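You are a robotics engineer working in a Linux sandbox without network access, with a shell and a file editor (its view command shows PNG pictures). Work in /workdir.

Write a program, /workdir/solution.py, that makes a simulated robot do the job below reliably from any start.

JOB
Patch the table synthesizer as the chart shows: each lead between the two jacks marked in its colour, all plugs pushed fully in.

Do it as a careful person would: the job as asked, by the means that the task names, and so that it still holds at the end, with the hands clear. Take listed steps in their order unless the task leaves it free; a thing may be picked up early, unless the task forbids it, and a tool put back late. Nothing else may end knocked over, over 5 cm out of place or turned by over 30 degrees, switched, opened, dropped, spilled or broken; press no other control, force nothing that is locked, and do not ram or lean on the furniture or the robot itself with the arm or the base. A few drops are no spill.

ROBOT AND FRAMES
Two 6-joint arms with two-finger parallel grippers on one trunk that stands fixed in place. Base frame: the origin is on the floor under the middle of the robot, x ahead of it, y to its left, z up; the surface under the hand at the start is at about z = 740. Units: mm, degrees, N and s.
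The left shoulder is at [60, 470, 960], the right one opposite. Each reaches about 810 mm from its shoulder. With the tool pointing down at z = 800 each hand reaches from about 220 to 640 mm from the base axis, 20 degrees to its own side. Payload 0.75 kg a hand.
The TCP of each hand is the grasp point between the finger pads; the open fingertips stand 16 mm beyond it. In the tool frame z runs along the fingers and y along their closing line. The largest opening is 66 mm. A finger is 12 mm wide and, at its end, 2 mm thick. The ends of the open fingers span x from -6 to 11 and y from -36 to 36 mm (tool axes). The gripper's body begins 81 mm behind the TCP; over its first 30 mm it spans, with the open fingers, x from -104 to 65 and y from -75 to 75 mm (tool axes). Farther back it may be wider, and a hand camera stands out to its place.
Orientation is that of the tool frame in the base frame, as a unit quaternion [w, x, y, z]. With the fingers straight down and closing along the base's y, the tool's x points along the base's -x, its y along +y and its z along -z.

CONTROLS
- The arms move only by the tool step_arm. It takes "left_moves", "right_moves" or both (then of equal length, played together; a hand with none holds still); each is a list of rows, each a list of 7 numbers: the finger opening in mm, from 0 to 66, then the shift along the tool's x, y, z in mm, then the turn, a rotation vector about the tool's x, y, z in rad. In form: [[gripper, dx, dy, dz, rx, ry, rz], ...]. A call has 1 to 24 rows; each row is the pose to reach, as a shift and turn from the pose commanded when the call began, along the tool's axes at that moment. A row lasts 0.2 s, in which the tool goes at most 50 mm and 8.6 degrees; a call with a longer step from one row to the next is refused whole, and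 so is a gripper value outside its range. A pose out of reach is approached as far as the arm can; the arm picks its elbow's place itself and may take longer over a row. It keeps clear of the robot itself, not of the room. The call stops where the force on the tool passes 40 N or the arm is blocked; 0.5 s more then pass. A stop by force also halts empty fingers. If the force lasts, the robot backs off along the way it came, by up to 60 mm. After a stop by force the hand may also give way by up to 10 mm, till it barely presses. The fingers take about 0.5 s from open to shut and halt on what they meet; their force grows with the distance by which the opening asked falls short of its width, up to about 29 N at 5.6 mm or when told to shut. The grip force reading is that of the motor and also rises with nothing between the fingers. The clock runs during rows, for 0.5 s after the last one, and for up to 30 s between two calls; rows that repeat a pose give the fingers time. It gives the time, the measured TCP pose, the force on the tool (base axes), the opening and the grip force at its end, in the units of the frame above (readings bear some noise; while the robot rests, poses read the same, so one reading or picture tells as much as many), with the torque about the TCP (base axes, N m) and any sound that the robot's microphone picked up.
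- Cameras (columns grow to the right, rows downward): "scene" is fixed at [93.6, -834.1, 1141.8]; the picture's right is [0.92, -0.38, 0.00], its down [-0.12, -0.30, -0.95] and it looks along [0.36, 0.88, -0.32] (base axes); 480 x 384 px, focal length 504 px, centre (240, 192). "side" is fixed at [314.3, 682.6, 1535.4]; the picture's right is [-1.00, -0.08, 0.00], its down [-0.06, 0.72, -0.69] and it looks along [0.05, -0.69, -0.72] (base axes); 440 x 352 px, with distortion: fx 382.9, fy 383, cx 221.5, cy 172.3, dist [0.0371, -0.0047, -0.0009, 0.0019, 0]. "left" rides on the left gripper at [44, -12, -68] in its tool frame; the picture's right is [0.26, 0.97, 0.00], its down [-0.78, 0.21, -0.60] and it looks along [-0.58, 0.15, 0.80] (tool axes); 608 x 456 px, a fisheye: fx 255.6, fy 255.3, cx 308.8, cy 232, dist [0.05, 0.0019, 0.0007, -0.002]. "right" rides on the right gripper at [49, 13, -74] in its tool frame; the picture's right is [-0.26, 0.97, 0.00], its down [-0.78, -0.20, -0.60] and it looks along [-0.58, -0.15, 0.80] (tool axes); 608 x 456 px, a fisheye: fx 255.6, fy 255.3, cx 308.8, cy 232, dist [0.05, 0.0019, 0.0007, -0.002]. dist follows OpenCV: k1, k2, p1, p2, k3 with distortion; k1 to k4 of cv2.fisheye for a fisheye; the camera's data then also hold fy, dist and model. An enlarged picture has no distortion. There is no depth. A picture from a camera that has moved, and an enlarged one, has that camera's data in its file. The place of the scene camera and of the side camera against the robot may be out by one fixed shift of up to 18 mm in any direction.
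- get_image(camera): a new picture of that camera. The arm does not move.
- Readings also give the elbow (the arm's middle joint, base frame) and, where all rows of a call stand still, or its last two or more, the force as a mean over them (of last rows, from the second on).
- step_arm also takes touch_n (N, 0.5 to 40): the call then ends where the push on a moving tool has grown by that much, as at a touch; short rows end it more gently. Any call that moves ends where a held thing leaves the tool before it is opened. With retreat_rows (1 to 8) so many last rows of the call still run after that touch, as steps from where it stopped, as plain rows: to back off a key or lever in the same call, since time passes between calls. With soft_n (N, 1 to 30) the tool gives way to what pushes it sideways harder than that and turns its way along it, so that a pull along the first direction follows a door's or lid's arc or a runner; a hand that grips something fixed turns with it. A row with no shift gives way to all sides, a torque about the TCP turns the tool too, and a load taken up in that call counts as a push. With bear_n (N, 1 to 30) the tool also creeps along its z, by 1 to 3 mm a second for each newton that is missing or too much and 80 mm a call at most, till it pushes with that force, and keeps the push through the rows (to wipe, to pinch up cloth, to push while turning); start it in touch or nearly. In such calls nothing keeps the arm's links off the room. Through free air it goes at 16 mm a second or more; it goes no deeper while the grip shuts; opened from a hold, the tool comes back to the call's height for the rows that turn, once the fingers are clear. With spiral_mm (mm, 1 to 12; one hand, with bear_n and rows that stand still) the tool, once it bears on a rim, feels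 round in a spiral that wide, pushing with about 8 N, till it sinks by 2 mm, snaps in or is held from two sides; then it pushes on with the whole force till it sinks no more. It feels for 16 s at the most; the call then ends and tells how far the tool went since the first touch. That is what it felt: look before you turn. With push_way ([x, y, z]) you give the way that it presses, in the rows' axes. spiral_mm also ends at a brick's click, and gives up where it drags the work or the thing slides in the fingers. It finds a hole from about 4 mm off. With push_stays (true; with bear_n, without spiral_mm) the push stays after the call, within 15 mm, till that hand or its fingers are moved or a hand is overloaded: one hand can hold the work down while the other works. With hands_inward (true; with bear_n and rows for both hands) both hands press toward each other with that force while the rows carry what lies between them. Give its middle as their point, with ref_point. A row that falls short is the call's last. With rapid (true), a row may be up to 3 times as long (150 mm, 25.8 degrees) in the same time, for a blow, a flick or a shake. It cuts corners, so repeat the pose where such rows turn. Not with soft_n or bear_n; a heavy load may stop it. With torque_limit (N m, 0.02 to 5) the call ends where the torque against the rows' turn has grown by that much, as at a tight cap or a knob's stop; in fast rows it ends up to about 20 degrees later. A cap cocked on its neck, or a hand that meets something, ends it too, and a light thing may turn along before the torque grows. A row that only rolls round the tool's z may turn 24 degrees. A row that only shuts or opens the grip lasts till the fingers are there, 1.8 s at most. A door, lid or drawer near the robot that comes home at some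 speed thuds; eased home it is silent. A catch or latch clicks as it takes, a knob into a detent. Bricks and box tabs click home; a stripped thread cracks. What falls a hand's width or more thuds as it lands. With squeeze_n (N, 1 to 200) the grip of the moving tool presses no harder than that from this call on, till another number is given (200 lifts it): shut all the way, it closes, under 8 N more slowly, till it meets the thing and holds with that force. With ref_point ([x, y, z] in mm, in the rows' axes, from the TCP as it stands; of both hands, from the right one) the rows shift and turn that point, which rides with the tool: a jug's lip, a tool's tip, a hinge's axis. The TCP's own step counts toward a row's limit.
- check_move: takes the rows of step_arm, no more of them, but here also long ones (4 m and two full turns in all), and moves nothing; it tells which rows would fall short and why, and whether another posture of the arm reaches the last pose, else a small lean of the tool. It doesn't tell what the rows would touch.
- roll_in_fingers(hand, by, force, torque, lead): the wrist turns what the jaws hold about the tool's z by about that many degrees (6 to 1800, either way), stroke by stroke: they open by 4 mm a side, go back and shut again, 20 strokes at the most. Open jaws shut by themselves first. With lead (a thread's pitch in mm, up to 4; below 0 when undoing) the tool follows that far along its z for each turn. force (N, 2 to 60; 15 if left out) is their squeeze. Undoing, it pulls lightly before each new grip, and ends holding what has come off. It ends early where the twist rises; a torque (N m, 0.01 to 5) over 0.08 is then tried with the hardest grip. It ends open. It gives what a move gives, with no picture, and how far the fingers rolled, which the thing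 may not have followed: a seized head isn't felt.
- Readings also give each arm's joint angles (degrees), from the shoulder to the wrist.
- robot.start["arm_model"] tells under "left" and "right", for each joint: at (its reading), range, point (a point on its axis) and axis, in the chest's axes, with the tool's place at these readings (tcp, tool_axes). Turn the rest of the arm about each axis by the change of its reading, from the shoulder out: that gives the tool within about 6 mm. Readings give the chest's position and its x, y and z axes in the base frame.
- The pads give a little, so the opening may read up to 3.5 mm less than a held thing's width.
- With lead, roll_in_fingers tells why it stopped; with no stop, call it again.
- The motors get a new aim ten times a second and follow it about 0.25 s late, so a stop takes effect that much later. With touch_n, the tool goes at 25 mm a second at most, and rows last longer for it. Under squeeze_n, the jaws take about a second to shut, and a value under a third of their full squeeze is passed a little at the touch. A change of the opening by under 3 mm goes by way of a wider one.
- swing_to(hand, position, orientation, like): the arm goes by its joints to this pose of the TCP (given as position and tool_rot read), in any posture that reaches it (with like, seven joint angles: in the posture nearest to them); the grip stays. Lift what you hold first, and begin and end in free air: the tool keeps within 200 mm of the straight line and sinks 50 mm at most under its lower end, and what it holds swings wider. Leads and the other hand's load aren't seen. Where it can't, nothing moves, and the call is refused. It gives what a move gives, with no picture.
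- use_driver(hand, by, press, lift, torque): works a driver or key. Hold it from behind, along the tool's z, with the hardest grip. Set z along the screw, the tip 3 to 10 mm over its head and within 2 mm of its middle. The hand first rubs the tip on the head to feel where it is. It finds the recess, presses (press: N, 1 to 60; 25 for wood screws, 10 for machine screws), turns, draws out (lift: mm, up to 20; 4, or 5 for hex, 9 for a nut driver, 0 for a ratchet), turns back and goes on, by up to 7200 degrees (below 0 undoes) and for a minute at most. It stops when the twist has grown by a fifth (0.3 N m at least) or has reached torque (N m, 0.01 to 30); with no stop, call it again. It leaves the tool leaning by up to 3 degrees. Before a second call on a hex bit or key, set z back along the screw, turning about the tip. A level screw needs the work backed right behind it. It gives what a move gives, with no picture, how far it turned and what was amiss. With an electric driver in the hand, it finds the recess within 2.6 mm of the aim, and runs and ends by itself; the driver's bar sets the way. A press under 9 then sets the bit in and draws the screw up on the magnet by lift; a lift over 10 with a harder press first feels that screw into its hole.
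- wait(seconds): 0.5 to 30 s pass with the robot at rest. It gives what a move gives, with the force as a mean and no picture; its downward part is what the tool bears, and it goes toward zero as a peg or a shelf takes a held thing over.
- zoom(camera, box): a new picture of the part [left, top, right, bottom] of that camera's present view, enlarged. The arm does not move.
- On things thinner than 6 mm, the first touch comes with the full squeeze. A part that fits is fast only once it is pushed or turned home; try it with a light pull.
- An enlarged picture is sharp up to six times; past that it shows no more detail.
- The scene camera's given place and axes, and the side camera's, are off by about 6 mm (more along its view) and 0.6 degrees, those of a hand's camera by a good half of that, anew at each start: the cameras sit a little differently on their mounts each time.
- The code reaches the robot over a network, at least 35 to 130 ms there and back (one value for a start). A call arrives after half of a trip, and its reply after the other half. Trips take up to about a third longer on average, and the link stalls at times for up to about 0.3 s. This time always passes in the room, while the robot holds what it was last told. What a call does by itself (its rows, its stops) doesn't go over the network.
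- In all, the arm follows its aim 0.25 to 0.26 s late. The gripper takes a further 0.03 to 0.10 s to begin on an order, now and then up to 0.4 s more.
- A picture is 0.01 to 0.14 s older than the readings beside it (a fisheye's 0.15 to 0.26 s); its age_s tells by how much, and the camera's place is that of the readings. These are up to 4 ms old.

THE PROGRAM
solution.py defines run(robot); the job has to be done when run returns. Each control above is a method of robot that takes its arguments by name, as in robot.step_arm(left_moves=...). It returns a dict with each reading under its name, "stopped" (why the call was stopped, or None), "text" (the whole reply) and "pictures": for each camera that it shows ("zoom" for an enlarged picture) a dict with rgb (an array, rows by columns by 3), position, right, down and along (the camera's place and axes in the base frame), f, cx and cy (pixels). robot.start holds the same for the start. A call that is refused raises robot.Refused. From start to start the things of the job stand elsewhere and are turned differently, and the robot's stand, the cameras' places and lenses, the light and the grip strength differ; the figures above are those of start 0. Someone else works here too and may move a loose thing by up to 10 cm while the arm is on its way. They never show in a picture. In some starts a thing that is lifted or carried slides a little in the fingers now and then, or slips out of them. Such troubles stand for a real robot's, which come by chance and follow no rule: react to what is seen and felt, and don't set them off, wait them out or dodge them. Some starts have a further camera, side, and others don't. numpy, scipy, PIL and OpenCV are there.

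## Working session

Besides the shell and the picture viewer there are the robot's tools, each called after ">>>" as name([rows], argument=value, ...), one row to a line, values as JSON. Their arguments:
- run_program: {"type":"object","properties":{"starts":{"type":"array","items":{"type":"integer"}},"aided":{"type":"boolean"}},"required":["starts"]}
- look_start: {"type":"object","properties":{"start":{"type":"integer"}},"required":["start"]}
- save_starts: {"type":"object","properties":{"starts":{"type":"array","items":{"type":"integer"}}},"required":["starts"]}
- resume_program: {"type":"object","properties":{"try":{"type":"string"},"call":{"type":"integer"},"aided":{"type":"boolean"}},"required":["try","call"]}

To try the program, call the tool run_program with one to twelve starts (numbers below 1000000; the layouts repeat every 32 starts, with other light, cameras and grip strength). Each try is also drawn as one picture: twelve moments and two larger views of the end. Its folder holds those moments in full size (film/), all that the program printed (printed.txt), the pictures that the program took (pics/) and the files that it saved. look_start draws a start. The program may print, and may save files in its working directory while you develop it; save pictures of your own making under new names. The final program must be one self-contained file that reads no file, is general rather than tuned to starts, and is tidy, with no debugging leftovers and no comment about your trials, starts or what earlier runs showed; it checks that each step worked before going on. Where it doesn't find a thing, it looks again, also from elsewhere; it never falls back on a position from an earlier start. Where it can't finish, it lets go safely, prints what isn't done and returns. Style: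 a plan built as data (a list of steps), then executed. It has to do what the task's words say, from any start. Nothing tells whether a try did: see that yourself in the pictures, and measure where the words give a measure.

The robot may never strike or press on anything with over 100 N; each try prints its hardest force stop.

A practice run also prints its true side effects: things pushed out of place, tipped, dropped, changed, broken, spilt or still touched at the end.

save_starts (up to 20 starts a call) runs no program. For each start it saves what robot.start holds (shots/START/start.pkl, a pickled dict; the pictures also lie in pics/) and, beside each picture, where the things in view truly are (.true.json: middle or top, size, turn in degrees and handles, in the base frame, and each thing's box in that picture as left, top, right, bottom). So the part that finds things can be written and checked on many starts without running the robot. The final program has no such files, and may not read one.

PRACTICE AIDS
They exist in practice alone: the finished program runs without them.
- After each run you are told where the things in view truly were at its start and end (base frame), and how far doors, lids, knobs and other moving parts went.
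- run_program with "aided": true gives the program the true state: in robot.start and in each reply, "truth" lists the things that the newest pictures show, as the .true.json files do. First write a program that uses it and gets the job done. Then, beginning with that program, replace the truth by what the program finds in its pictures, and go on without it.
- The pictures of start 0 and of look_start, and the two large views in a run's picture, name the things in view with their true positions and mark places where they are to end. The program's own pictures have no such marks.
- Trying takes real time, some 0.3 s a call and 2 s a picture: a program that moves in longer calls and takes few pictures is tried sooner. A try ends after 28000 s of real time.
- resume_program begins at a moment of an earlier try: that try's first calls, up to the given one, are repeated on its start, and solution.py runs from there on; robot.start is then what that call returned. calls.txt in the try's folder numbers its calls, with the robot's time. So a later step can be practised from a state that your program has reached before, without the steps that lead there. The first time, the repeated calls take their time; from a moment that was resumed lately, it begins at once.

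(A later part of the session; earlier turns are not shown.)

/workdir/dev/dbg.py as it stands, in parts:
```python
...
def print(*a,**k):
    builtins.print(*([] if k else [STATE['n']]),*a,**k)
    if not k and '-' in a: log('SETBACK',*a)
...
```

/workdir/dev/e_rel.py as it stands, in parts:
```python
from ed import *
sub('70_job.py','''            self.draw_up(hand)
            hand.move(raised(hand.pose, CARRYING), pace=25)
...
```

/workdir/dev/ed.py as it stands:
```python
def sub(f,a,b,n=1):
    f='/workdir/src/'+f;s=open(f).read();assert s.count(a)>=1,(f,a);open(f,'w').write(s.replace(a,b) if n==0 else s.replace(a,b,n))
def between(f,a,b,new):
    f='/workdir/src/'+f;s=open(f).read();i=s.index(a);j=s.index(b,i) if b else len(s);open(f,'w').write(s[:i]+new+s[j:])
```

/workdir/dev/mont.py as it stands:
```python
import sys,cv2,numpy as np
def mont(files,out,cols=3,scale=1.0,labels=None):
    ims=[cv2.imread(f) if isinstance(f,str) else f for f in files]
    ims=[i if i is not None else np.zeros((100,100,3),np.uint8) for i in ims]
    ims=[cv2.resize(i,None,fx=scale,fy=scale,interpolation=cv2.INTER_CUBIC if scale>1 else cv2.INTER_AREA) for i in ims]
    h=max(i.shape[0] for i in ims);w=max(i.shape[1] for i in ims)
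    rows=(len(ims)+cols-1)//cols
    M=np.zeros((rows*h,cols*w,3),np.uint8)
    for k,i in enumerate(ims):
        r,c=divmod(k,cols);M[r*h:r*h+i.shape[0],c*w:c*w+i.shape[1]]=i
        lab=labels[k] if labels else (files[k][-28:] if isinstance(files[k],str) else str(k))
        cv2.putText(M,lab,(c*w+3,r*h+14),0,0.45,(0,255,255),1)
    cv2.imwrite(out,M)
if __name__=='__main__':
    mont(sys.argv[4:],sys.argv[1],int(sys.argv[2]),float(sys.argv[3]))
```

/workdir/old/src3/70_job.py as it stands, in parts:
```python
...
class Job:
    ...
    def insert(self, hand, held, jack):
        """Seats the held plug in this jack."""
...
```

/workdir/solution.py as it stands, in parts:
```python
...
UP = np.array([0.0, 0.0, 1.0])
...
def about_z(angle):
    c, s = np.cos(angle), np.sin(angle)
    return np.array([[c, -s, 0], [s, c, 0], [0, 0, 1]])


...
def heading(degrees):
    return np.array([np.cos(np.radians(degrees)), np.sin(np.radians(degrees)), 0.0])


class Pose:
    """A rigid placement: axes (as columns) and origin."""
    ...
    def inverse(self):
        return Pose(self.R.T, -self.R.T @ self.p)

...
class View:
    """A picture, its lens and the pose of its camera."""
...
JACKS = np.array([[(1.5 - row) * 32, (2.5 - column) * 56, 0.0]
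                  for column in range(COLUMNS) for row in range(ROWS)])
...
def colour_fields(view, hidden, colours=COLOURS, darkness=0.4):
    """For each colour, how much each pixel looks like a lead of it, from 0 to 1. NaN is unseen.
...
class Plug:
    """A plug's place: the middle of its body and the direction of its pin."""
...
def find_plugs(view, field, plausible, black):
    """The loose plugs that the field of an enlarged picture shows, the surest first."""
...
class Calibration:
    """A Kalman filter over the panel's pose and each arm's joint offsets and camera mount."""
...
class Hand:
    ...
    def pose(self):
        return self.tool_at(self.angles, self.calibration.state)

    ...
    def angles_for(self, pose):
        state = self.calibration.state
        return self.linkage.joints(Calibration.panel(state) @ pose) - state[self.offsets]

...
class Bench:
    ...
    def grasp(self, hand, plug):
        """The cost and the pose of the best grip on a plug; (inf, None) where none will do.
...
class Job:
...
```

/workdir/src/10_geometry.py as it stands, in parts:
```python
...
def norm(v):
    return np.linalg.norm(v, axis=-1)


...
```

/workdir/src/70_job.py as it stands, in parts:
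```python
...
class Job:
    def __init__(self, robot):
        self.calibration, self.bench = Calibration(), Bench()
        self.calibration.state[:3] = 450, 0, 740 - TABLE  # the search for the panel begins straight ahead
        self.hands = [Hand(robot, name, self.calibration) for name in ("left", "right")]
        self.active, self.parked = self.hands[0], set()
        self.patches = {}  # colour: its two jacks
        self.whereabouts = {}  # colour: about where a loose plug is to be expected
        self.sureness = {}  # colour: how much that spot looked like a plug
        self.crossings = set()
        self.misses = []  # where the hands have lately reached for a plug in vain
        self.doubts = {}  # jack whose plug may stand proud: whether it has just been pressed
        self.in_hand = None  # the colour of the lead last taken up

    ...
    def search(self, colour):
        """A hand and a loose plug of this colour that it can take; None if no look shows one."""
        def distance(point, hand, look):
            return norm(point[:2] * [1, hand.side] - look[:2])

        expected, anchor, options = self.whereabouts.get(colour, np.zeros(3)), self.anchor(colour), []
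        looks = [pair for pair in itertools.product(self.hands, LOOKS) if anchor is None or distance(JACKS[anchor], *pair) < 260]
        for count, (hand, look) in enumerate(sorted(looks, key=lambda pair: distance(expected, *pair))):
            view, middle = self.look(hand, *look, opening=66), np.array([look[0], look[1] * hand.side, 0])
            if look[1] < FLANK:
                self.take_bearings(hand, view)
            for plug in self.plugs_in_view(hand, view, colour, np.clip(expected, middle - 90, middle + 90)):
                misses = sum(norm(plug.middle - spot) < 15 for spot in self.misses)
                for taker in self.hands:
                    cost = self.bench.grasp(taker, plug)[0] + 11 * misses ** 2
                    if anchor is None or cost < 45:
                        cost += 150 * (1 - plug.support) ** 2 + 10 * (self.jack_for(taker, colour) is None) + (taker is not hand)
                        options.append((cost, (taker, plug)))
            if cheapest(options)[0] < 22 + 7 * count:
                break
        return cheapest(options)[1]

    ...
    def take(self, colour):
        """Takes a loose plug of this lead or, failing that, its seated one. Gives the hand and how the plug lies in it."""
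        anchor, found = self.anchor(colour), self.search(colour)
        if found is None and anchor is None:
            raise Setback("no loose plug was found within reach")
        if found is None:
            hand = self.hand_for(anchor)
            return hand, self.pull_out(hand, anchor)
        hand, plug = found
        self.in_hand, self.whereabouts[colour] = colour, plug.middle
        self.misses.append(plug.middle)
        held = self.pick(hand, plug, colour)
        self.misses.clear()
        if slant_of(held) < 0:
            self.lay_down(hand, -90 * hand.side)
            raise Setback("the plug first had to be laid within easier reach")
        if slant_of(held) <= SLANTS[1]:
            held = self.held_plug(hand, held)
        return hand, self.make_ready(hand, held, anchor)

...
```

View /workdir/view/z0.png

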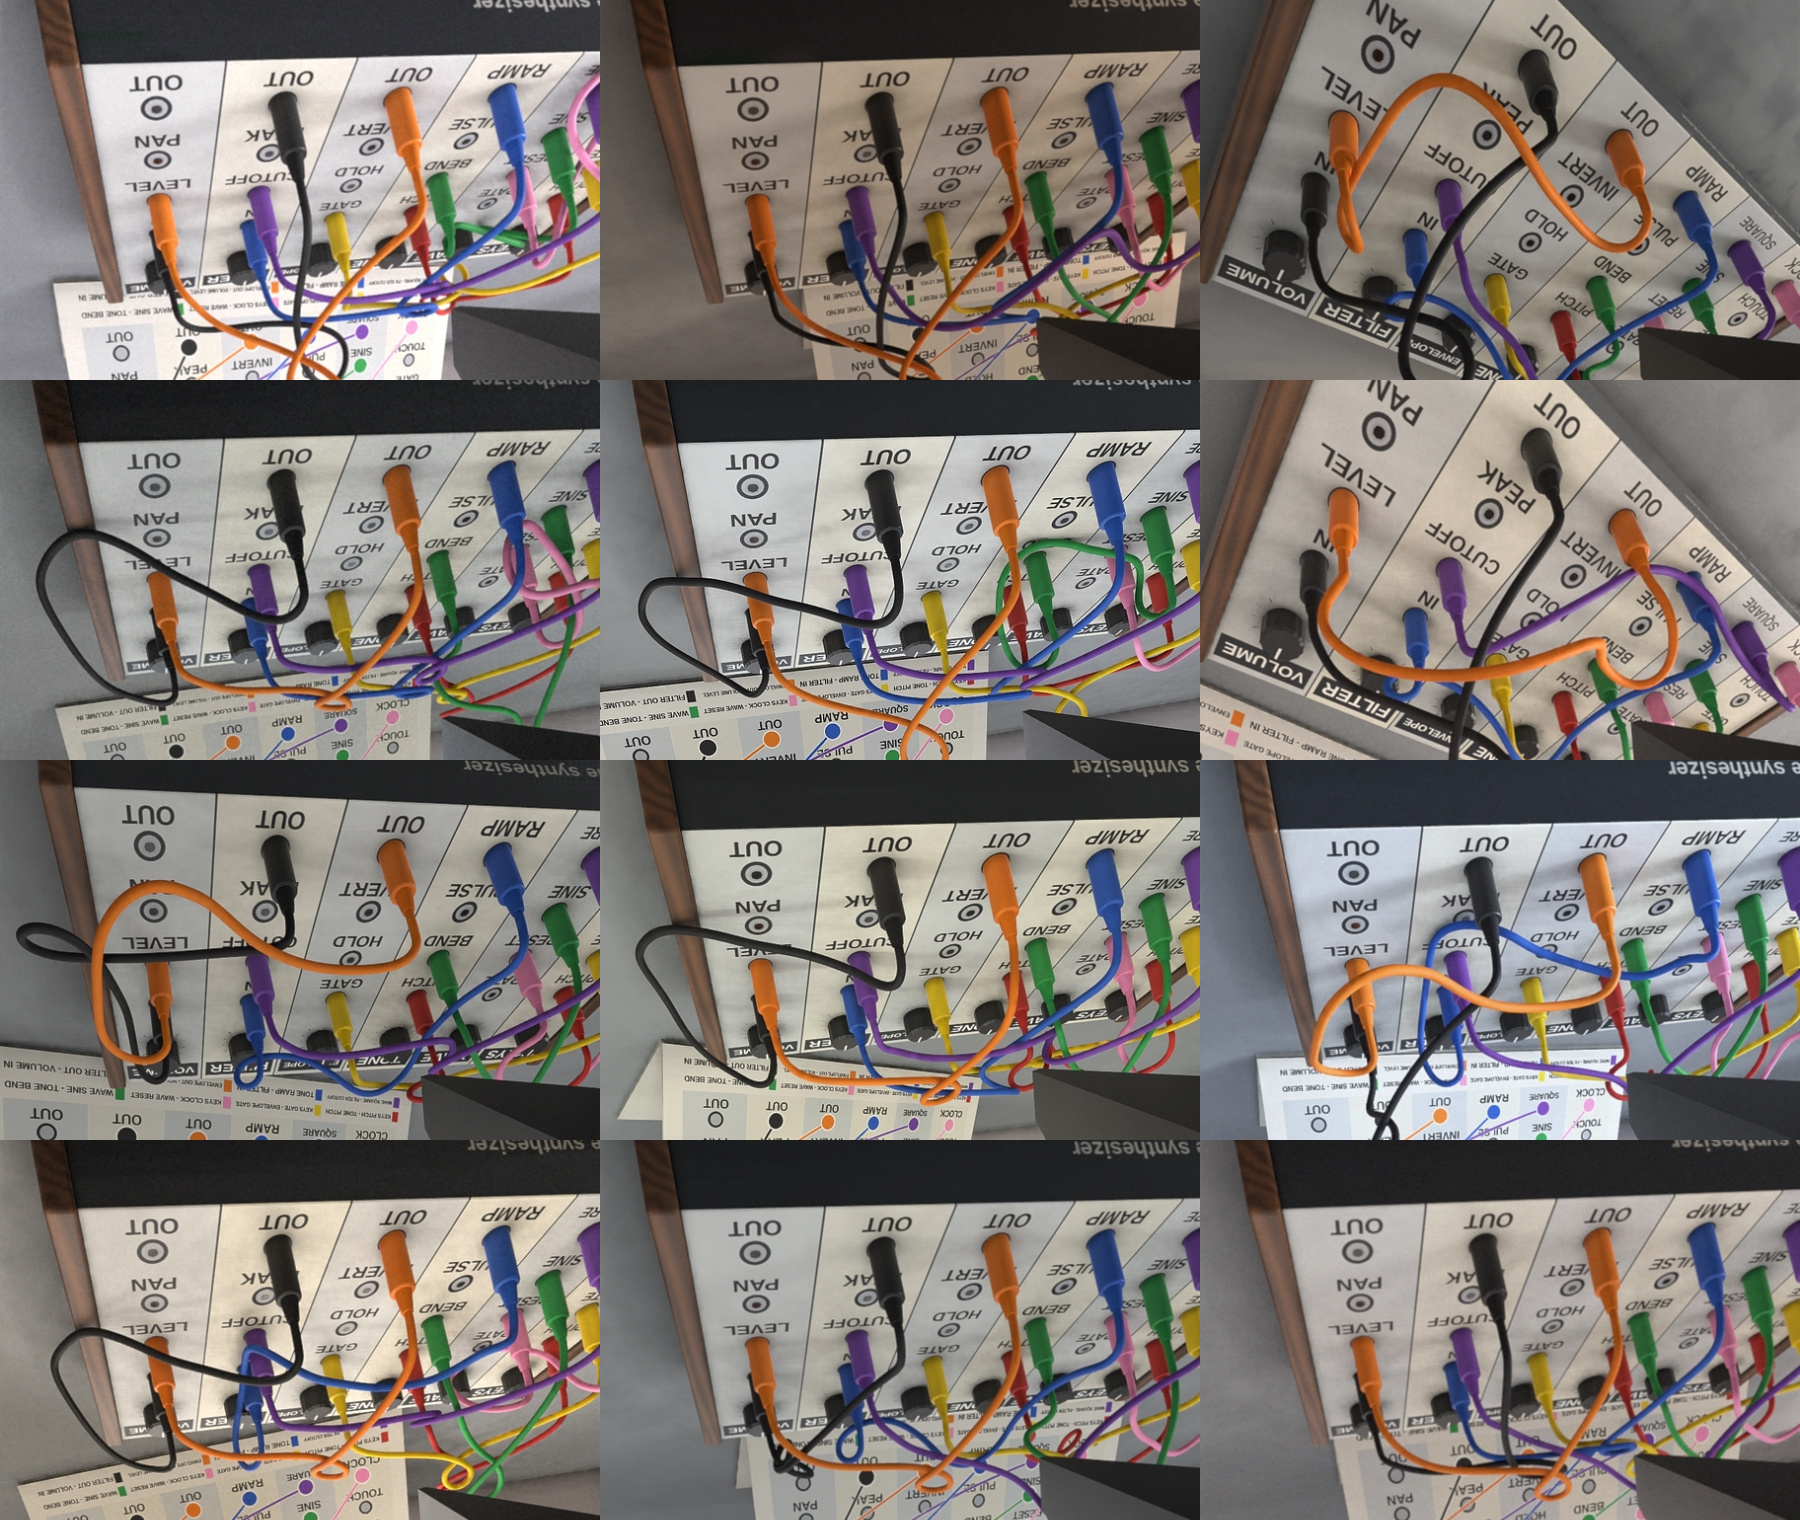

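View /workdir/view/z2.png

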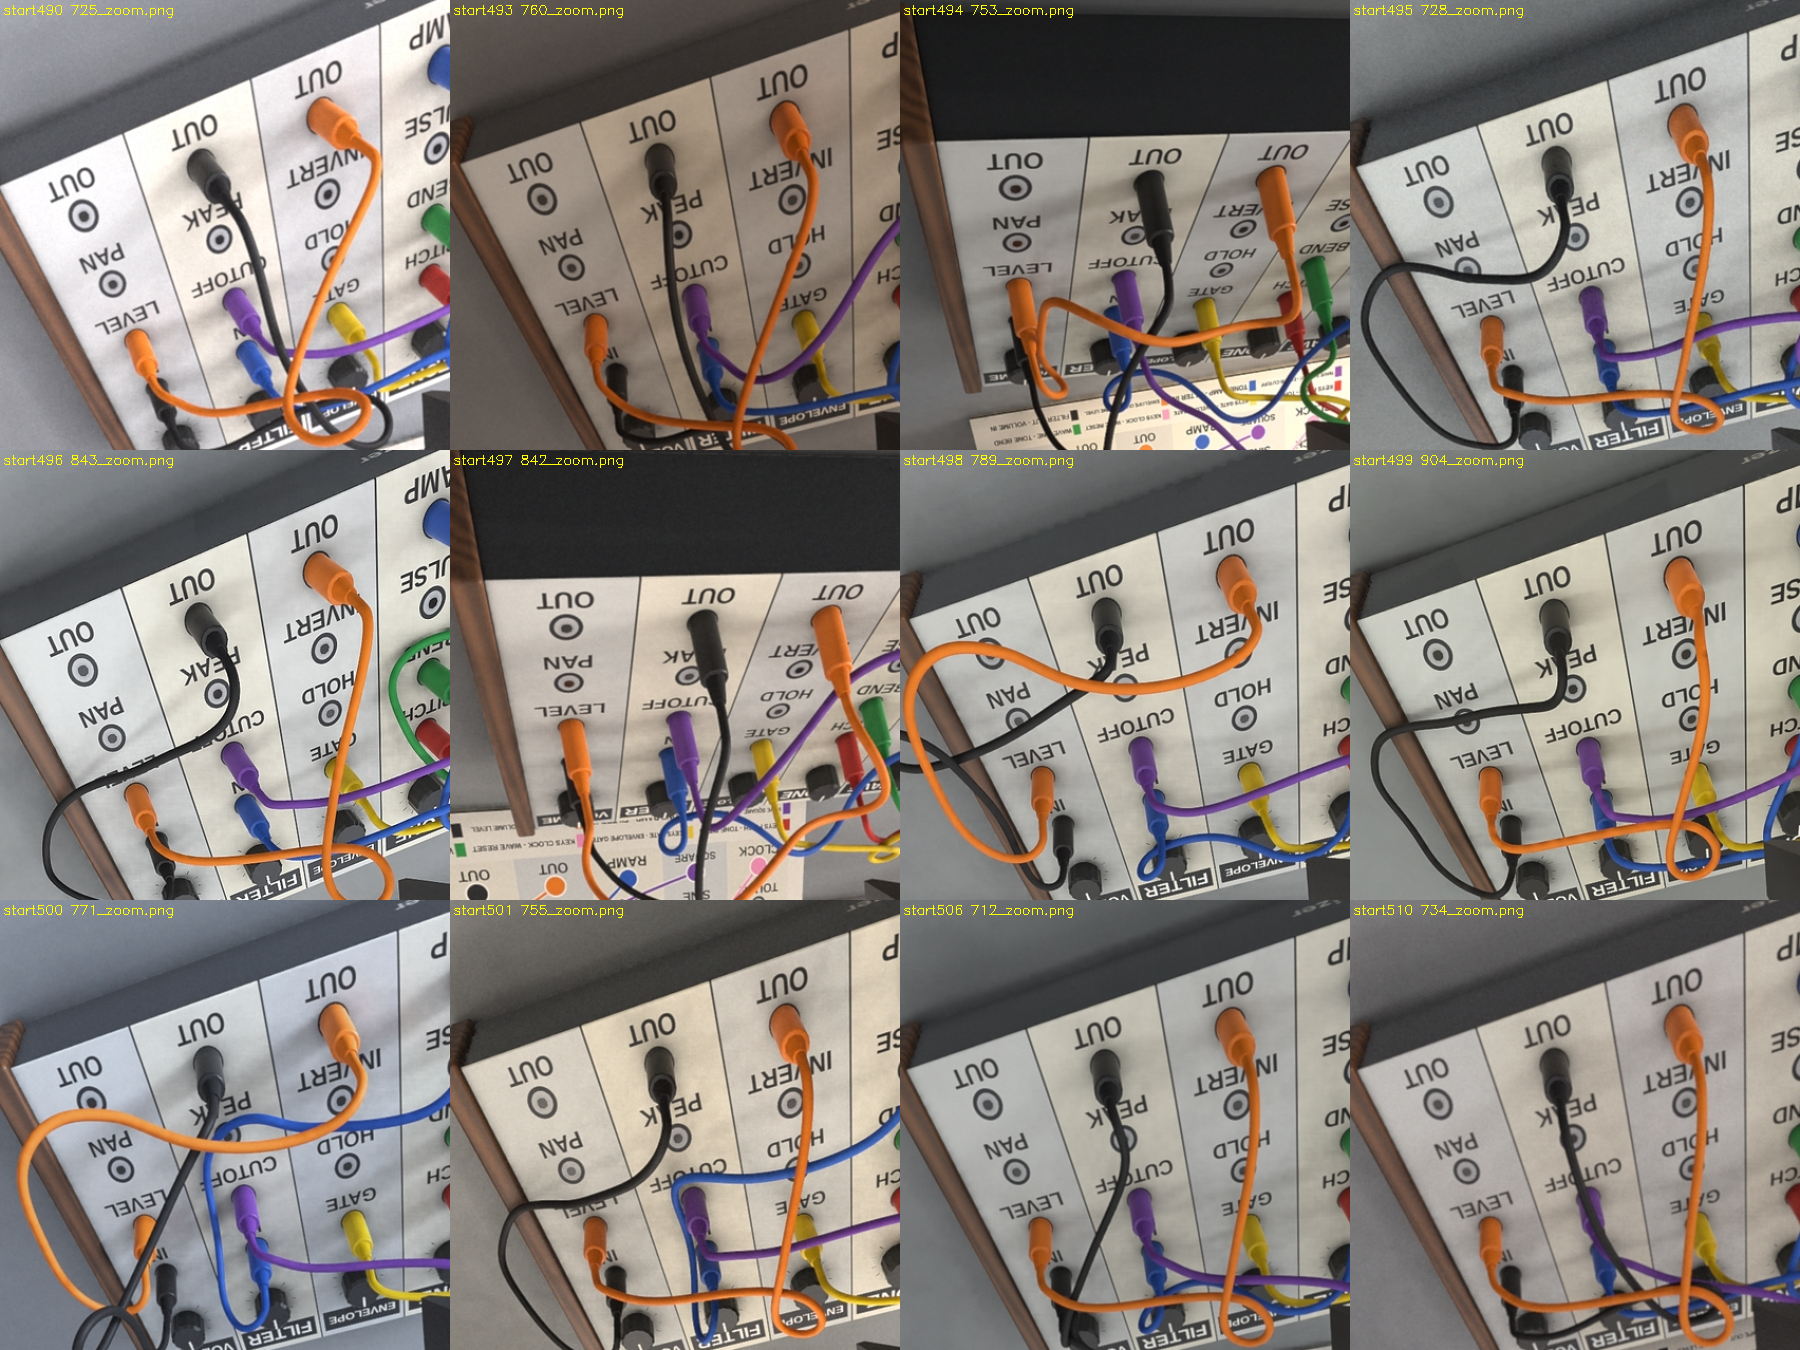

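```bash
cd /workdir/dev; python3 - <<'E'
import glob,json,os,numpy as np
for s in (496,499):
    p=sorted(glob.glob(f'/workdir/runs/041_start{s}/pics/*.json'),key=lambda f:int(os.path.basename(f).split('_')[0]))
    out=[]
    for f in p:
        j=json.load(open(f))
        if 'position' not in j: continue
        n=os.path.basename(f)[:-5].split('_')
        out.append(f"{int(n[0])}{n[1][0]}"+ (str([int(round(v,-1)//10) for v in j['position']]).replace(' ','') if n[1]!='zoom' else ''))
    print(s,' '.join(out))
E
```

```text
496 0l[25,18,116] 0s[11,-70,114] 0s[12,72,152] 0r[29,-9,112] 4l[31,4,105] 6l[27,16,98] 7z 10l[44,21,99] 11z 13l[37,19,92] 14z 17l[40,14,97] 18z 20l[54,38,106] 21z 22z 26r[32,4,104] 29r[28,7,97] 30z 32r[41,-2,97] 33z 36r[34,5,89] 37z 39r[40,4,97] 40z 43r[47,-17,106] 44z 45z 48r[38,6,102] 49z 52r[47,-15,101] 53z 56z 64r[44,-15,96] 71z 83r[30,4,89] 85r[31,4,87] 86z 99l[29,6,87] 108z 120z 122l[42,22,89] 124l[43,22,86] 125z 137l[53,35,102] 138z 141z 145z 147z 150z 154l[40,13,89] 156l[42,13,87] 157z 168l[53,35,102] 169z 172z 180l[46,38,96] 186z 194z 196l[38,23,89] 199l[40,23,86] 200z 213l[51,41,100] 214z 215z 216z 217z 218z 219z 222l[54,35,102] 223z 227z 233l[43,38,96] 240z 243l[39,9,89] 245l[41,8,86] 246z 257l[55,26,106] 258z 261z 270l[58,36,96] 277z 284z 287l[38,18,90] 289l[39,18,87] 290z 301l[51,41,100] 303z 304z 306z 309z 313l[48,38,96] 320z 323l[32,22,89] 325l[34,22,86] 326z 338r[30,-9,101] 339z 340z 344z 350r[44,-18,99] 351z 352z 356z 362r[44,-18,99] 363z 364z 366r[30,-9,101] 367z 371z 377r[30,-10,101] 378z 379z 381r[44,-18,100] 382z 383z 386z 394r[36,-14,96] 400z 409r[31,8,89] 412r[32,8,86] 413z 422l[30,-2,88] 428z 438z 440l[36,14,88] 442l[37,15,86] 443z 455l[51,41,100] 456z 457z 459z 462z 465z 468l[38,8,88] 470l[39,9,86] 471z 482l[35,36,102] 483z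 484z 487z 494l[44,38,96] 500z 508z 510l[31,14,89] 512l[32,14,86] 513z 524l[51,41,100] 525z 527z 531z 535z 538l[38,1,88] 540l[40,1,86] 541z 552r[49,-13,104] 553z 556z 566r[52,-16,96] 572z 579z 581r[36,4,90] 583r[38,4,87] 584z 595r[44,-18,100] 596z 598z 600z 603z 606z 609r[30,10,88] 611r[32,10,86] 612z 624l[29,10,87] 631z 633l[31,18,89] 635l[33,19,86] 636z 646l[53,35,102] 647z 649z 657l[54,37,96] 663z 672l[30,10,89] 674l[31,9,87] 675z 686r[30,9,88] 695z 703z 705r[39,-2,89] 707r[40,-2,87] 708z 725r[30,0,108] 726z 728r[19,-1,98] 729z 732l[31,20,109] 733z 735l[25,29,103] 736z 739r[48,-14,102] 740z 742z 748r[44,-15,96] 754z 757r[30,4,89] 759r[31,4,86] 760z 770r[48,-13,104] 771z 772z 774z 781r[52,-16,96] 787z 794z 796r[35,-2,88] 798r[37,-2,86] 799z 811r[44,-18,99] 812z 814z 820r[44,-15,96] 826z 829r[30,10,88] 831r[32,10,85] 832z 842r[30,0,108] 843z 845r[19,-2,97] 846z 850l[31,20,109] 851z 853l[25,29,103] 854z
499 0l[28,11,111] 0s[40,71,158] 0s[67,-60,157] 0r[32,-19,110] 3l[31,4,105] 6l[22,2,98] 7z 9l[37,10,99] 10z 13l[28,6,89] 14z 16l[34,2,97] 17z 20l[41,28,107] 21z 22z 26r[25,-6,105] 28r[23,-5,98] 29z 31r[40,-10,99] 33z 35r[32,-8,91] 36z 39r[35,-3,97] 40z 42r[49,-27,106] 43z 44z 47r[34,-8,102] 48z 51r[46,-29,99] 52z 56z 65r[39,-27,96] 72z 81z 84r[35,1,89] 86r[36,2,87] 87z 99r[46,-29,100] 100z 102z 106z 109z 113r[30,10,87] 115r[32,11,85] 116z 126r[32,11,84] 127z 137r[32,11,85] 138z 151l[29,15,87] 159z 161l[33,14,89] 163l[35,14,87] 164z 177l[41,24,102] 178z 180z 188l[37,26,96] 194z 202z 205l[30,15,90] 207l[31,15,87] 208z 219l[39,30,100] 220z 221z 223z 226z 230l[39,26,96] 237z 240l[35,-4,89] 243l[37,-4,86] 244z 254l[47,23,106] 255z 259z 266l[47,27,96] 273z 281z 283l[30,9,89] 285l[32,9,86] 286z 298l[39,30,100] 299z 300z 302z 306z 309z 312l[23,14,89] 315l[25,14,87] 316z 327r[30,-25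,101] 328z 332z 339r[38,-27,96] 346z 353z 355r[32,1,89] 357r[34,1,86] 358z 369r[46,-29,99] 370z 372z 375z 378z 381r[26,-13,96] 387z 389r[28,6,89] 391r[29,6,87] 392z 405l[41,25,102] 406z 408z 415l[32,26,96] 422z 429z 431l[25,3,89] 433l[26,2,87] 434z 445l[39,30,100] 446z 448z 450z 453z 455z 458z 461l[35,-7,88] 463l[37,-7,85] 464z 478r[49,-23,101] 479z 481z 489r[54,-25,96] 495z 502z 504r[33,-10,89] 506r[35,-9,87] 507z 520r[46,-29,100] 521z 523z 526z 529z 532r[24,5,88] 535r[26,6,86] 536z 547l[41,25,102] 548z 550z 558l[45,27,96] 564z 573l[25,-3,89] 575l[27,-3,86] 576z 588r[26,-6,87] 595z 603z 605r[37,-13,89] 608r[39,-13,86] 609z 620r[49,-23,102] 621z 622z 623z 624z 627r[46,-29,100] 628z 629z 630z 632r[49,-23,103] 633z 634z 635z 636z 638r[37,-7,105] 639z 640z 641z 642z 646z 648z 652r[48,-23,103] 653z 654z 655z 656z 658r[46,-29,99] 659z 660z 661z 663r[37,-7,104] 664z 665z 666z 667z 670z 674r[49,-23,104] 675z 676z 677z 680r[46,-29,100] 681z 682z 683z 686r[49,-23,102] 687z 688z 689z 691r[37,-7,104] 692z 693z 694z 695z 697r[23,-11,99] 698z 699z 700z 701z 704z 705r[60,-19,89] 706z 707z 708z 709z 713r[49,-23,104] 714z 715z 716z 717z 720r[46,-29,100] 721z 722z 723z 725r[37,-7,105] 726z 727z 728z 730r[49,-24,102] 731z 732z 733z 735r[23,-11,99] 736z 737z 738z 739z 741r[30,-24,102] 742z 743z 744z 747l[35,7,105] 748z 749z 750z 753r[37,-8,87] 772z 780z 782r[38,-8,89] 784r[39,-9,86] 785z 796r[49,-23,102] 797z 801z 807r[52,-25,96] 813z 816r[28,-4,89] 818r[29,-5,86] 819z 829r[48,-24,102] 830z 832z 840r[46,-26,96] 846z 853z 855r[34,-12,88] 857r[35,-12,85] 858z 870r[46,-29,99] 871z 873z 876z 880r[49,-25,96] 887z 890r[26,-6,89] 892r[28,-5,86] 893z 903r[26,-9,108] 904z 906r[17,-20,97] 907z 910l[24,5,108] 911z 913l[12,13,97] 914z
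```

```bash
cd /workdir/dev; python3 - <<'E'
import cv2,glob
from mont import mont
L=[(496,338),(496,340),(496,344),(496,352),(496,356),(496,371),(496,386),(499,620),(499,621),(499,622),(499,628),(499,629),(499,646),(499,670),(499,704)]
ims=[]
for s,n in L:
    im=cv2.imread(glob.glob(f'/workdir/runs/041_start{s}/pics/{n:03d}_*.png')[0])
    k=360/max(im.shape[:2]); ims.append(cv2.resize(im,None,fx=k,fy=k,interpolation=cv2.INTER_AREA))
mont(ims,'/workdir/view/a.png',5,1.0,[f'{s} {n}' for s,n in L])
E
```

```text
(no output)
```

View /workdir/view/a.png

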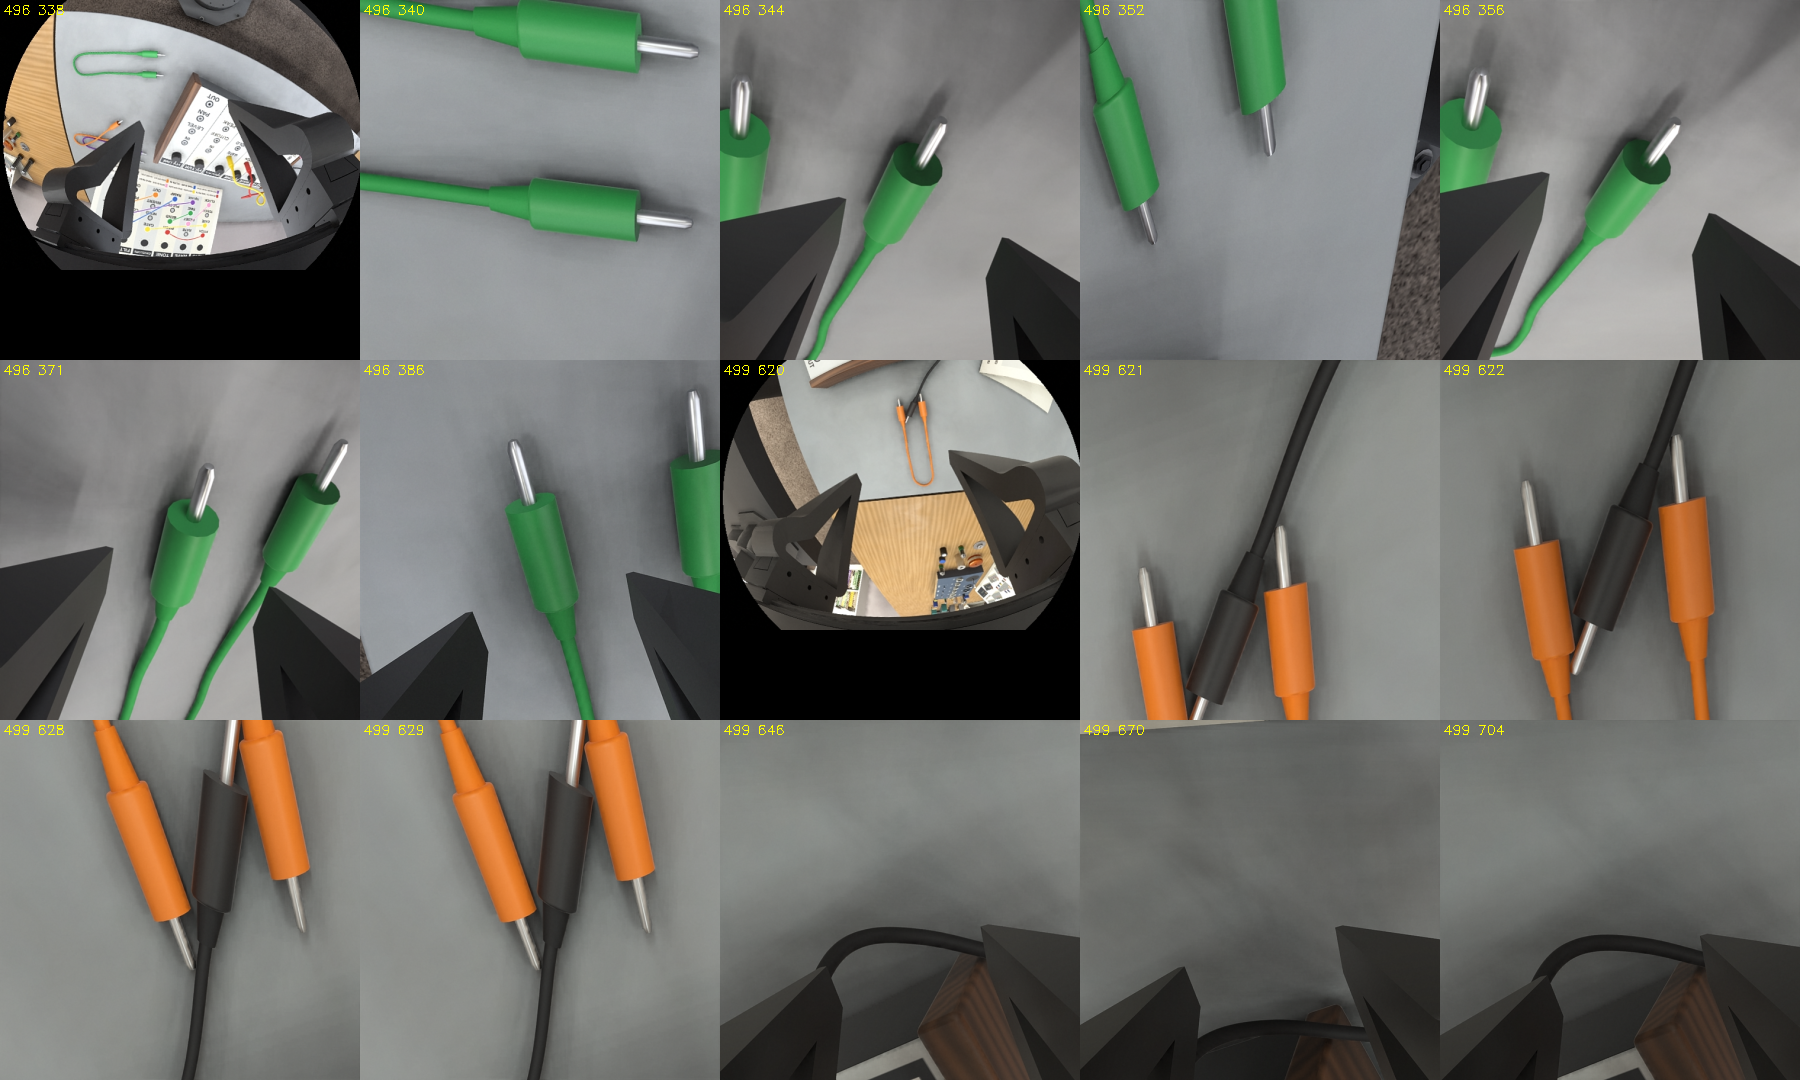

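```bash
cd /workdir/dev; cat ../runs/041_start496/pics/344_zoom.json; echo; cat > off496.py <<'E'
import sys,json,cv2,numpy as np
sys.path.insert(0,'/workdir')
from solution import *
np.set_printoptions(precision=2,suppress=True)
def load(s,n):
    b=f'/workdir/runs/041_start{s}/pics/{n}'
    j=json.load(open(b+'.json')); j['rgb']=cv2.imread(b+'.png')[...,::-1].copy(); return j
def panel(j0,j8):
    d=np.subtract(j0,j8); a=np.arctan2(-d[0],d[1]); R=about_z(a)
    return Pose(R,np.r_[j0,795.5]-R@JACKS[0])
for s,P,col,ns in ((496,panel((521,247),(507,136)),'green',('339','340','344','351','352','356','367','371','386')),(499,panel((430,148),(445,37)),'black',('621','622','623','624','628','629','630','639','640','641','642'))):
  for n in ns:
    v=View(load(s,n+'_zoom')); v.pose=P.inverse()@v.told
    f=colour_fields(v,np.zeros(v.rgb.shape[:2],bool))
    print(s,n,v.pose.p,[(c,p.middle,p.axis,round(float(p.support),2)) for c in f for p in find_plugs(v,f[c],lambda s:True,c=='black') if c==col or p.support>.55])
E
python3 off496.py | sed 's/array//g' | cut -c1-330
```

```text
{"position": [327.0, -50.7, 819.6], "right": [0.8393, 0.5318, 0.1139], "down": [0.1035, -0.3616, 0.9266], "along": [0.5339, -0.7658, -0.3585], "f": 828.5, "cx": 332.6, "cy": 532.1, "age_s": 0.196}
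496 339 [-132.08 -227.12  210.4 ] [('green', ([ -70.71, -253.77,  -48.57]), ([-0.31,  0.95,  0.07]), 0.88)]
496 340 [-132.09 -227.02  210.4 ] [('green', ([ -70.5 , -253.47,  -48.71]), ([-0.31,  0.95,  0.06]), 0.85), ('green', ([ -35.21, -242.75,  -48.59]), ([-0.27,  0.96, -0.07]), 0.81)]
496 344 [-107.22 -179.64   24.1 ] [('green', ([ -37.38, -258.15,  -48.38]), ([-0.3 ,  0.95, -0.04]), 0.84)]
496 351 [  21.65 -291.19  189.6 ] [('green', ([ -34.96, -238.58,  -48.32]), ([-0.31,  0.95, -0.09]), 0.82), ('green', ([ -71.07, -249.38,  -49.25]), ([-0.28,  0.96, -0.02]), 0.51)]
496 352 [  21.65 -291.19  189.6 ] [('green', ([ -35.09, -238.55,  -48.59]), ([-0.31,  0.95, -0.07]), 0.91), ('green', ([ -70.9 , -249.62,  -48.84]), ([-0.31,  0.95, -0.05]), 0.54)]
496 356 [-112.85 -181.35   20.7 ] [('green', ([ -37.32, -257.6 ,  -47.95]), ([-0.31,  0.95, -0.03]), 0.82)]
496 367 [-130.59 -226.13  214.6 ] [('green', ([ -70.28, -253.06,  -48.7 ]), ([-0.31,  0.95,  0.06]), 0.82), ('green', ([ -34.94, -242.32,  -48.7 ]), ([-0.27,  0.96, -0.06]), 0.81)]
496 371 [-159.82 -204.51   17.4 ] [('green', ([ -75.39, -271.6 ,  -47.45]), ([-0.29,  0.96, -0.03]), 0.87), ('green', ([ -39.13, -259.71,  -46.84]), ([-0.3 ,  0.95, -0.03]), 0.77)]
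496 386 [ -71.22 -216.52   66.6 ] [('green', ([ -69.47, -266.72,  -58.11]), ([-0.3 ,  0.96, -0.01]), 0.95)]
499 621 [  51.88 -244.99  225.5 ] [('orange', ([  76.35, -264.88,  -48.64]), ([0.05, 1.  , 0.07]), 0.83)]
499 622 [  51.77 -245.07  225.3 ] [('orange', ([  76.32, -265.02,  -48.63]), ([0.06, 1.  , 0.07]), 0.94), ('orange', ([  38.59, -264.12,  -48.93]), ([0.08, 1.  , 0.04]), 0.9)]
499 623 [  51.77 -245.07  225.1 ] []
499 624 [  51.44 -245.23  224.9 ] []
499 628 [  21.4  -301.01  200.3 ] [('orange', ([  73.82, -269.25,  -48.4 ]), ([ 0.08,  0.99, -0.09]), 0.82), ('orange', ([  36.21, -268.39,  -48.4 ]), ([ 0.09,  0.99, -0.09]), 0.71)]
499 629 [  21.3 -301.   200.1] [('orange', ([  73.73, -269.29,  -48.2 ]), ([ 0.08,  0.99, -0.1 ]), 0.82), ('orange', ([  36.17, -268.51,  -47.66]), ([ 0.09,  0.99, -0.15]), 0.71)]
499 630 [  21.2  -300.98  199.9 ] []
499 639 [-39.3  -70.71 251.8 ] [('black', ([ 157.15, -176.98,  -39.2 ]), ([ 0.82, -0.07, -0.57]), 0.55)]
499 640 [-39.19 -70.62 251.9 ] [('black', ([ 158.32, -177.19,  -40.15]), ([ 0.84, -0.04, -0.54]), 0.57)]
499 641 [-39.18 -70.52 252.  ] [('black', ([  47.43, -143.28,   -2.47]), ([-0.1 ,  0.07, -0.99]), 0.83)]
499 642 [-39.18 -70.52 252.1 ] []
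```

```bash
cd /workdir/dev; ls ../shots | tr '\n' ' '; cat > off496b.py <<'E'
import sys,pickle,types,glob,numpy as np
sys.path.insert(0,'/workdir')
from solution import *
np.set_printoptions(precision=2,suppress=True)
st=pickle.load(open('/workdir/shots/16/start.pkl','rb'))
job=Job(types.SimpleNamespace(start=st))
d=np.subtract((521,247),(507,136)); a=np.arctan2(-d[0],d[1]); R=about_z(a)
job.calibration.state[:4]=*(np.r_[521,247,795.5]-R@JACKS[0]),a
h=job.hands[1]
print(np.degrees(h.linkage.limits), job.calibration.state[:4])
P=Calibration.panel(job.calibration.state)
for w in ((389,-127,746),(352,-135,746)):
  m=P.inverse()(w); print('true',m)
  for b in (95,100,105,110,115,120,130):
    for dz in (0,-4,-8):
      c,p=job.bench.grasp(h,Plug(m+dz*UP,heading(b)))
      print(b,dz,round(c,1),None if p is None else (p.R[:,2],p.R[:,0],np.degrees(h.angles_for(p)).round()))
E
python3 off496b.py | sed 's/array//g'
```

```text
0 1 10 11 12 13 14 15 16 17 18 19 2 20 200 201 202 203 204 205 206 207 208 209 21 210 211 212 213 214 215 216 217 218 219 22 220 221 222 223 224 225 226 227 228 229 23 230 231 232 233 234 235 236 237 238 239 24 240 241 242 243 244 245 246 247 248 249 25 250 251 252 253 254 255 256 257 258 259 26 27 28 29 3 30 31 38 4 45 5 56 6 66 7 8 9 [[-175.  175.]
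 [-104.   70.]
 [   2.  178.]
 [-175.  175.]
 [-105.  126.]
 [-175.  175.]] [455.86 114.11 795.5   -0.13]
true [ -36.16 -247.58  -49.5 ]
95 0 3.2 (([ 0.,  0., -1.]), ([-0.09,  1.  ,  0.  ]), ([ -46.,   41.,   89.,   -0.,   50., -138.]))
95 -4 5.2 (([ 0.,  0., -1.]), ([-0.09,  1.  ,  0.  ]), ([ -46.,   41.,   89.,   -0.,   50., -138.]))
95 -8 32.4 (([ 0.,  0., -1.]), ([-0.09,  1.  ,  0.  ]), ([ -46.,   42.,   89.,   -0.,   49., -138.]))
100 0 3.2 (([ 0.,  0., -1.]), ([-0.17,  0.98,  0.  ]), ([ -46.,   41.,   89.,   -0.,   50., -133.]))
100 -4 5.2 (([ 0.,  0., -1.]), ([-0.17,  0.98,  0.  ]), ([ -46.,   41.,   89.,   -0.,   50., -133.]))
100 -8 32.4 (([ 0.,  0., -1.]), ([-0.17,  0.98,  0.  ]), ([ -46.,   42.,   89.,   -0.,   49., -133.]))
105 0 3.1 (([ 0.,  0., -1.]), ([-0.26,  0.97,  0.  ]), ([ -46.,   41.,   89.,   -0.,   50., -128.]))
105 -4 5.1 (([ 0.,  0., -1.]), ([-0.26,  0.97,  0.  ]), ([ -46.,   41.,   89.,   -0.,   50., -128.]))
105 -8 32.3 (([ 0.,  0., -1.]), ([-0.26,  0.97,  0.  ]), ([ -46.,   42.,   89.,   -0.,   49., -128.]))
110 0 3.1 (([ 0.,  0., -1.]), ([-0.34,  0.94,  0.  ]), ([ -46.,   41.,   89.,   -0.,   50., -123.]))
110 -4 5.1 (([ 0.,  0., -1.]), ([-0.34,  0.94,  0.  ]), ([ -46.,   41.,   89.,   -0.,   50., -123.]))
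110 -8 32.3 (([ 0.,  0., -1.]), ([-0.34,  0.94,  0.  ]), ([ -46.,   42.,   89.,   -0.,   50., -123.]))
115 0 3.1 (([ 0.,  0., -1.]), ([-0.42,  0.91,  0.  ]), ([ -46.,   41.,   89.,   -0.,   51., -118.]))
115 -4 5.0 (([ 0.,  0., -1.]), ([-0.42,  0.91,  0.  ]), ([ -46.,   41.,   88.,   -0.,   50., -118.]))
115 -8 32.2 (([ 0.,  0., -1.]), ([-0.42,  0.91,  0.  ]), ([ -46.,   42.,   88.,   -0.,   50., -118.]))
120 0 3.0 (([ 0.,  0., -1.]), ([-0.5 ,  0.87,  0.  ]), ([ -46.,   41.,   88.,   -0.,   51., -113.]))
120 -4 5.0 (([ 0.,  0., -1.]), ([-0.5 ,  0.87,  0.  ]), ([ -46.,   42.,   88.,   -0.,   50., -113.]))
120 -8 32.2 (([ 0.,  0., -1.]), ([-0.5 ,  0.87,  0.  ]), ([ -46.,   42.,   88.,   -0.,   50., -113.]))
130 0 2.9 (([ 0.,  0., -1.]), ([-0.64,  0.77,  0.  ]), ([ -46.,   41.,   88.,   -0.,   51., -103.]))
130 -4 4.9 (([ 0.,  0., -1.]), ([-0.64,  0.77,  0.  ]), ([ -46.,   42.,   88.,   -0.,   50., -103.]))
130 -8 32.1 (([ 0.,  0., -1.]), ([-0.64,  0.77,  0.  ]), ([ -46.,   42.,   88.,   -0.,   50., -103.]))
true [ -71.87 -260.15  -49.5 ]
95 0 3.3 (([ 0.,  0., -1.]), ([-0.09,  1.  ,  0.  ]), ([ -49.,   36.,   98.,   -0.,   46., -141.]))
95 -4 5.2 (([ 0.,  0., -1.]), ([-0.09,  1.  ,  0.  ]), ([ -49.,   37.,   98.,   -0.,   45., -141.]))
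95 -8 32.4 (([ 0.,  0., -1.]), ([-0.09,  1.  ,  0.  ]), ([ -49.,   37.,   98.,   -0.,   45., -141.]))
100 0 3.2 (([ 0.,  0., -1.]), ([-0.17,  0.98,  0.  ]), ([ -49.,   36.,   98.,   -0.,   46., -136.]))
100 -4 5.2 (([ 0.,  0., -1.]), ([-0.17,  0.98,  0.  ]), ([ -49.,   37.,   98.,   -0.,   45., -136.]))
100 -8 32.4 (([ 0.,  0., -1.]), ([-0.17,  0.98,  0.  ]), ([ -49.,   38.,   98.,   -0.,   45., -136.]))
105 0 3.2 (([ 0.,  0., -1.]), ([-0.26,  0.97,  0.  ]), ([ -49.,   37.,   98.,   -0.,   46., -131.]))
105 -4 5.1 (([ 0.,  0., -1.]), ([-0.26,  0.97,  0.  ]), ([ -49.,   37.,   98.,   -0.,   45., -131.]))
105 -8 32.3 (([ 0.,  0., -1.]), ([-0.26,  0.97,  0.  ]), ([ -49.,   38.,   98.,   -0.,   45., -131.]))
110 0 3.1 (([ 0.,  0., -1.]), ([-0.34,  0.94,  0.  ]), ([ -48.,   37.,   98.,   -0.,   46., -126.]))
110 -4 5.1 (([ 0.,  0., -1.]), ([-0.34,  0.94,  0.  ]), ([ -48.,   37.,   98.,   -0.,   45., -126.]))
110 -8 32.3 (([ 0.,  0., -1.]), ([-0.34,  0.94,  0.  ]), ([ -48.,   38.,   98.,   -0.,   45., -126.]))
115 0 3.1 (([ 0.,  0., -1.]), ([-0.42,  0.91,  0.  ]), ([ -48.,   37.,   97.,   -0.,   46., -121.]))
115 -4 5.0 (([ 0.,  0., -1.]), ([-0.42,  0.91,  0.  ]), ([ -48.,   37.,   97.,   -0.,   45., -121.]))
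115 -8 31.4 (([ 0.23, -0.33, -0.91]), ([-0.51,  0.76, -0.41]), ([ -58.,   45.,   86.,   23.,   64., -134.]))
120 0 3.0 (([ 0.,  0., -1.]), ([-0.5 ,  0.87,  0.  ]), ([ -48.,   37.,   97.,   -0.,   46., -116.]))
120 -4 5.0 (([ 0.,  0., -1.]), ([-0.5 ,  0.87,  0.  ]), ([ -48.,   37.,   97.,   -0.,   45., -116.]))
120 -8 32.2 (([ 0.,  0., -1.]), ([-0.5 ,  0.87,  0.  ]), ([ -48.,   38.,   97.,   -0.,   45., -116.]))
130 0 3.0 (([ 0.,  0., -1.]), ([-0.64,  0.77,  0.  ]), ([ -48.,   37.,   97.,   -0.,   46., -106.]))
130 -4 4.9 (([ 0.,  0., -1.]), ([-0.64,  0.77,  0.  ]), ([ -48.,   37.,   97.,   -0.,   46., -106.]))
130 -8 32.1 (([ 0.,  0., -1.]), ([-0.64,  0.77,  0.  ]), ([ -48.,   38.,   97.,   -0.,   45., -106.]))
```

```bash
cd /workdir/runs/041_start496; grep -c "zoom\|get_image" calls.txt; ls pics/*.png | wc -l; sed -n 308,372p calls.txt | awk '{printf "%s:%s:%s  ", $1,$2,substr($4,1,4)}'
```

```text
230
234
308:440.6:get_  309:440.9:zoom  310:441.6:zoom  311:446.1:step  312:450.9:step  313:451.7:step  314:451.9:zoom  315:454.0:step  316:456.3:step  317:460.3:step  318:464.2:step  319:464.3:get_  320:464.5:zoom  321:465.3:zoom  322:468.8:step  323:468.9:get_  324:469.1:zoom  325:473.0:step  326:477.8:step  327:478.6:step  328:478.7:zoom  329:480.9:step  330:482.7:step  331:486.8:step  332:489.9:step  333:490.0:get_  334:490.1:zoom  335:490.4:zoom  336:493.9:step  337:494.1:get_  338:494.2:zoom  339:494.6:zoom  340:499.9:step  341:502.6:step  342:502.7:zoom  343:504.3:step  344:505.5:step  345:506.6:step  346:507.6:step  347:512.3:step  348:514.9:step  349:515.1:get_  350:516.5:step  351:517.6:step  352:520.0:step  353:521.1:step  354:522.2:step  355:522.4:zoom  356:525.6:step  357:527.5:step  358:530.3:step  359:532.2:step  360:534.2:step  361:536.3:step  362:538.2:step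  363:540.9:step  364:541.0:get_  365:542.7:step  366:542.8:get_  367:543.0:zoom  368:544.0:step  369:545.1:step  370:546.4:step  371:547.2:step  372:548.2:step  
```

```bash
cd /workdir/dev; PYTHONPATH=. python3 - <<'E'
from ed import *
sub('70_job.py','''                misses = sum(norm(plug.middle - spot) < 15 for spot in self.misses)
''','''                missed = [by for by, spot in self.misses if norm(plug.middle - spot) < 15]
''')
sub('70_job.py','+ 11 * misses ** 2','+ (11 if taker in missed else 3) * len(missed) ** 2')
sub('70_job.py','self.misses.append(plug.middle)','self.misses.append((hand, plug.middle))')
sub('70_job.py','# where the hands have lately reached for a plug in vain','# which hand has lately reached for a plug in vain, and where')
E
grep -n "misses\|missed" ../src/*.py
cat >> off496b.py <<'E'
print('left')
for m in ([-35,-242,-48.6],[-35,-238.5,-48.6],[-37.4,-258,-48.4],[-70.5,-253.5,-48.7],[-75.4,-271.6,-47.5]):
    c,p=job.bench.grasp(job.hands[0],Plug(m,heading(107)))
    print(m,round(c,1),None if p is None else p.R[:,2])
E
python3 off496b.py | sed -n '/left/,$p'
cat > off499.py <<'E'
exec(open('off496.py').read().split('for s,P,col')[0])
from mont import mont
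P=panel((430,148),(445,37)); ims=[]
for n in ('622','628','640'):
    v=View(load(499,n+'_zoom')); v.pose=P.inverse()@v.told
    f=colour_fields(v,np.zeros(v.rgb.shape[:2],bool))['black']
    ims+=[cv2.resize(v.rgb[...,::-1],(300,300)),cv2.resize(np.uint8(np.dstack([f]*3)*255),(300,300))]
mont(ims,'/workdir/view/a.png',6)
E
python3 off499.py
```

```text
../src/70_job.py:26:        self.misses = []  # which hand has lately reached for a plug in vain, and where
../src/70_job.py:154:                missed = [by for by, spot in self.misses if norm(plug.middle - spot) < 15]
../src/70_job.py:156:                    cost = self.bench.grasp(taker, plug)[0] + (11 if taker in missed else 3) * len(missed) ** 2
../src/70_job.py:501:        self.misses.append((hand, plug.middle))
../src/70_job.py:503:        self.misses.clear()
left
[-35, -242, -48.6] 9.8 [ 0.61 -0.19 -0.77]
[-35, -238.5, -48.6] 8.3 [ 0.61 -0.19 -0.77]
[-37.4, -258, -48.4] inf None
[-70.5, -253.5, -48.7] 4.9 [ 0.23 -0.33 -0.91]
[-75.4, -271.6, -47.5] 34.1 [ 0.23 -0.33 -0.91]
```

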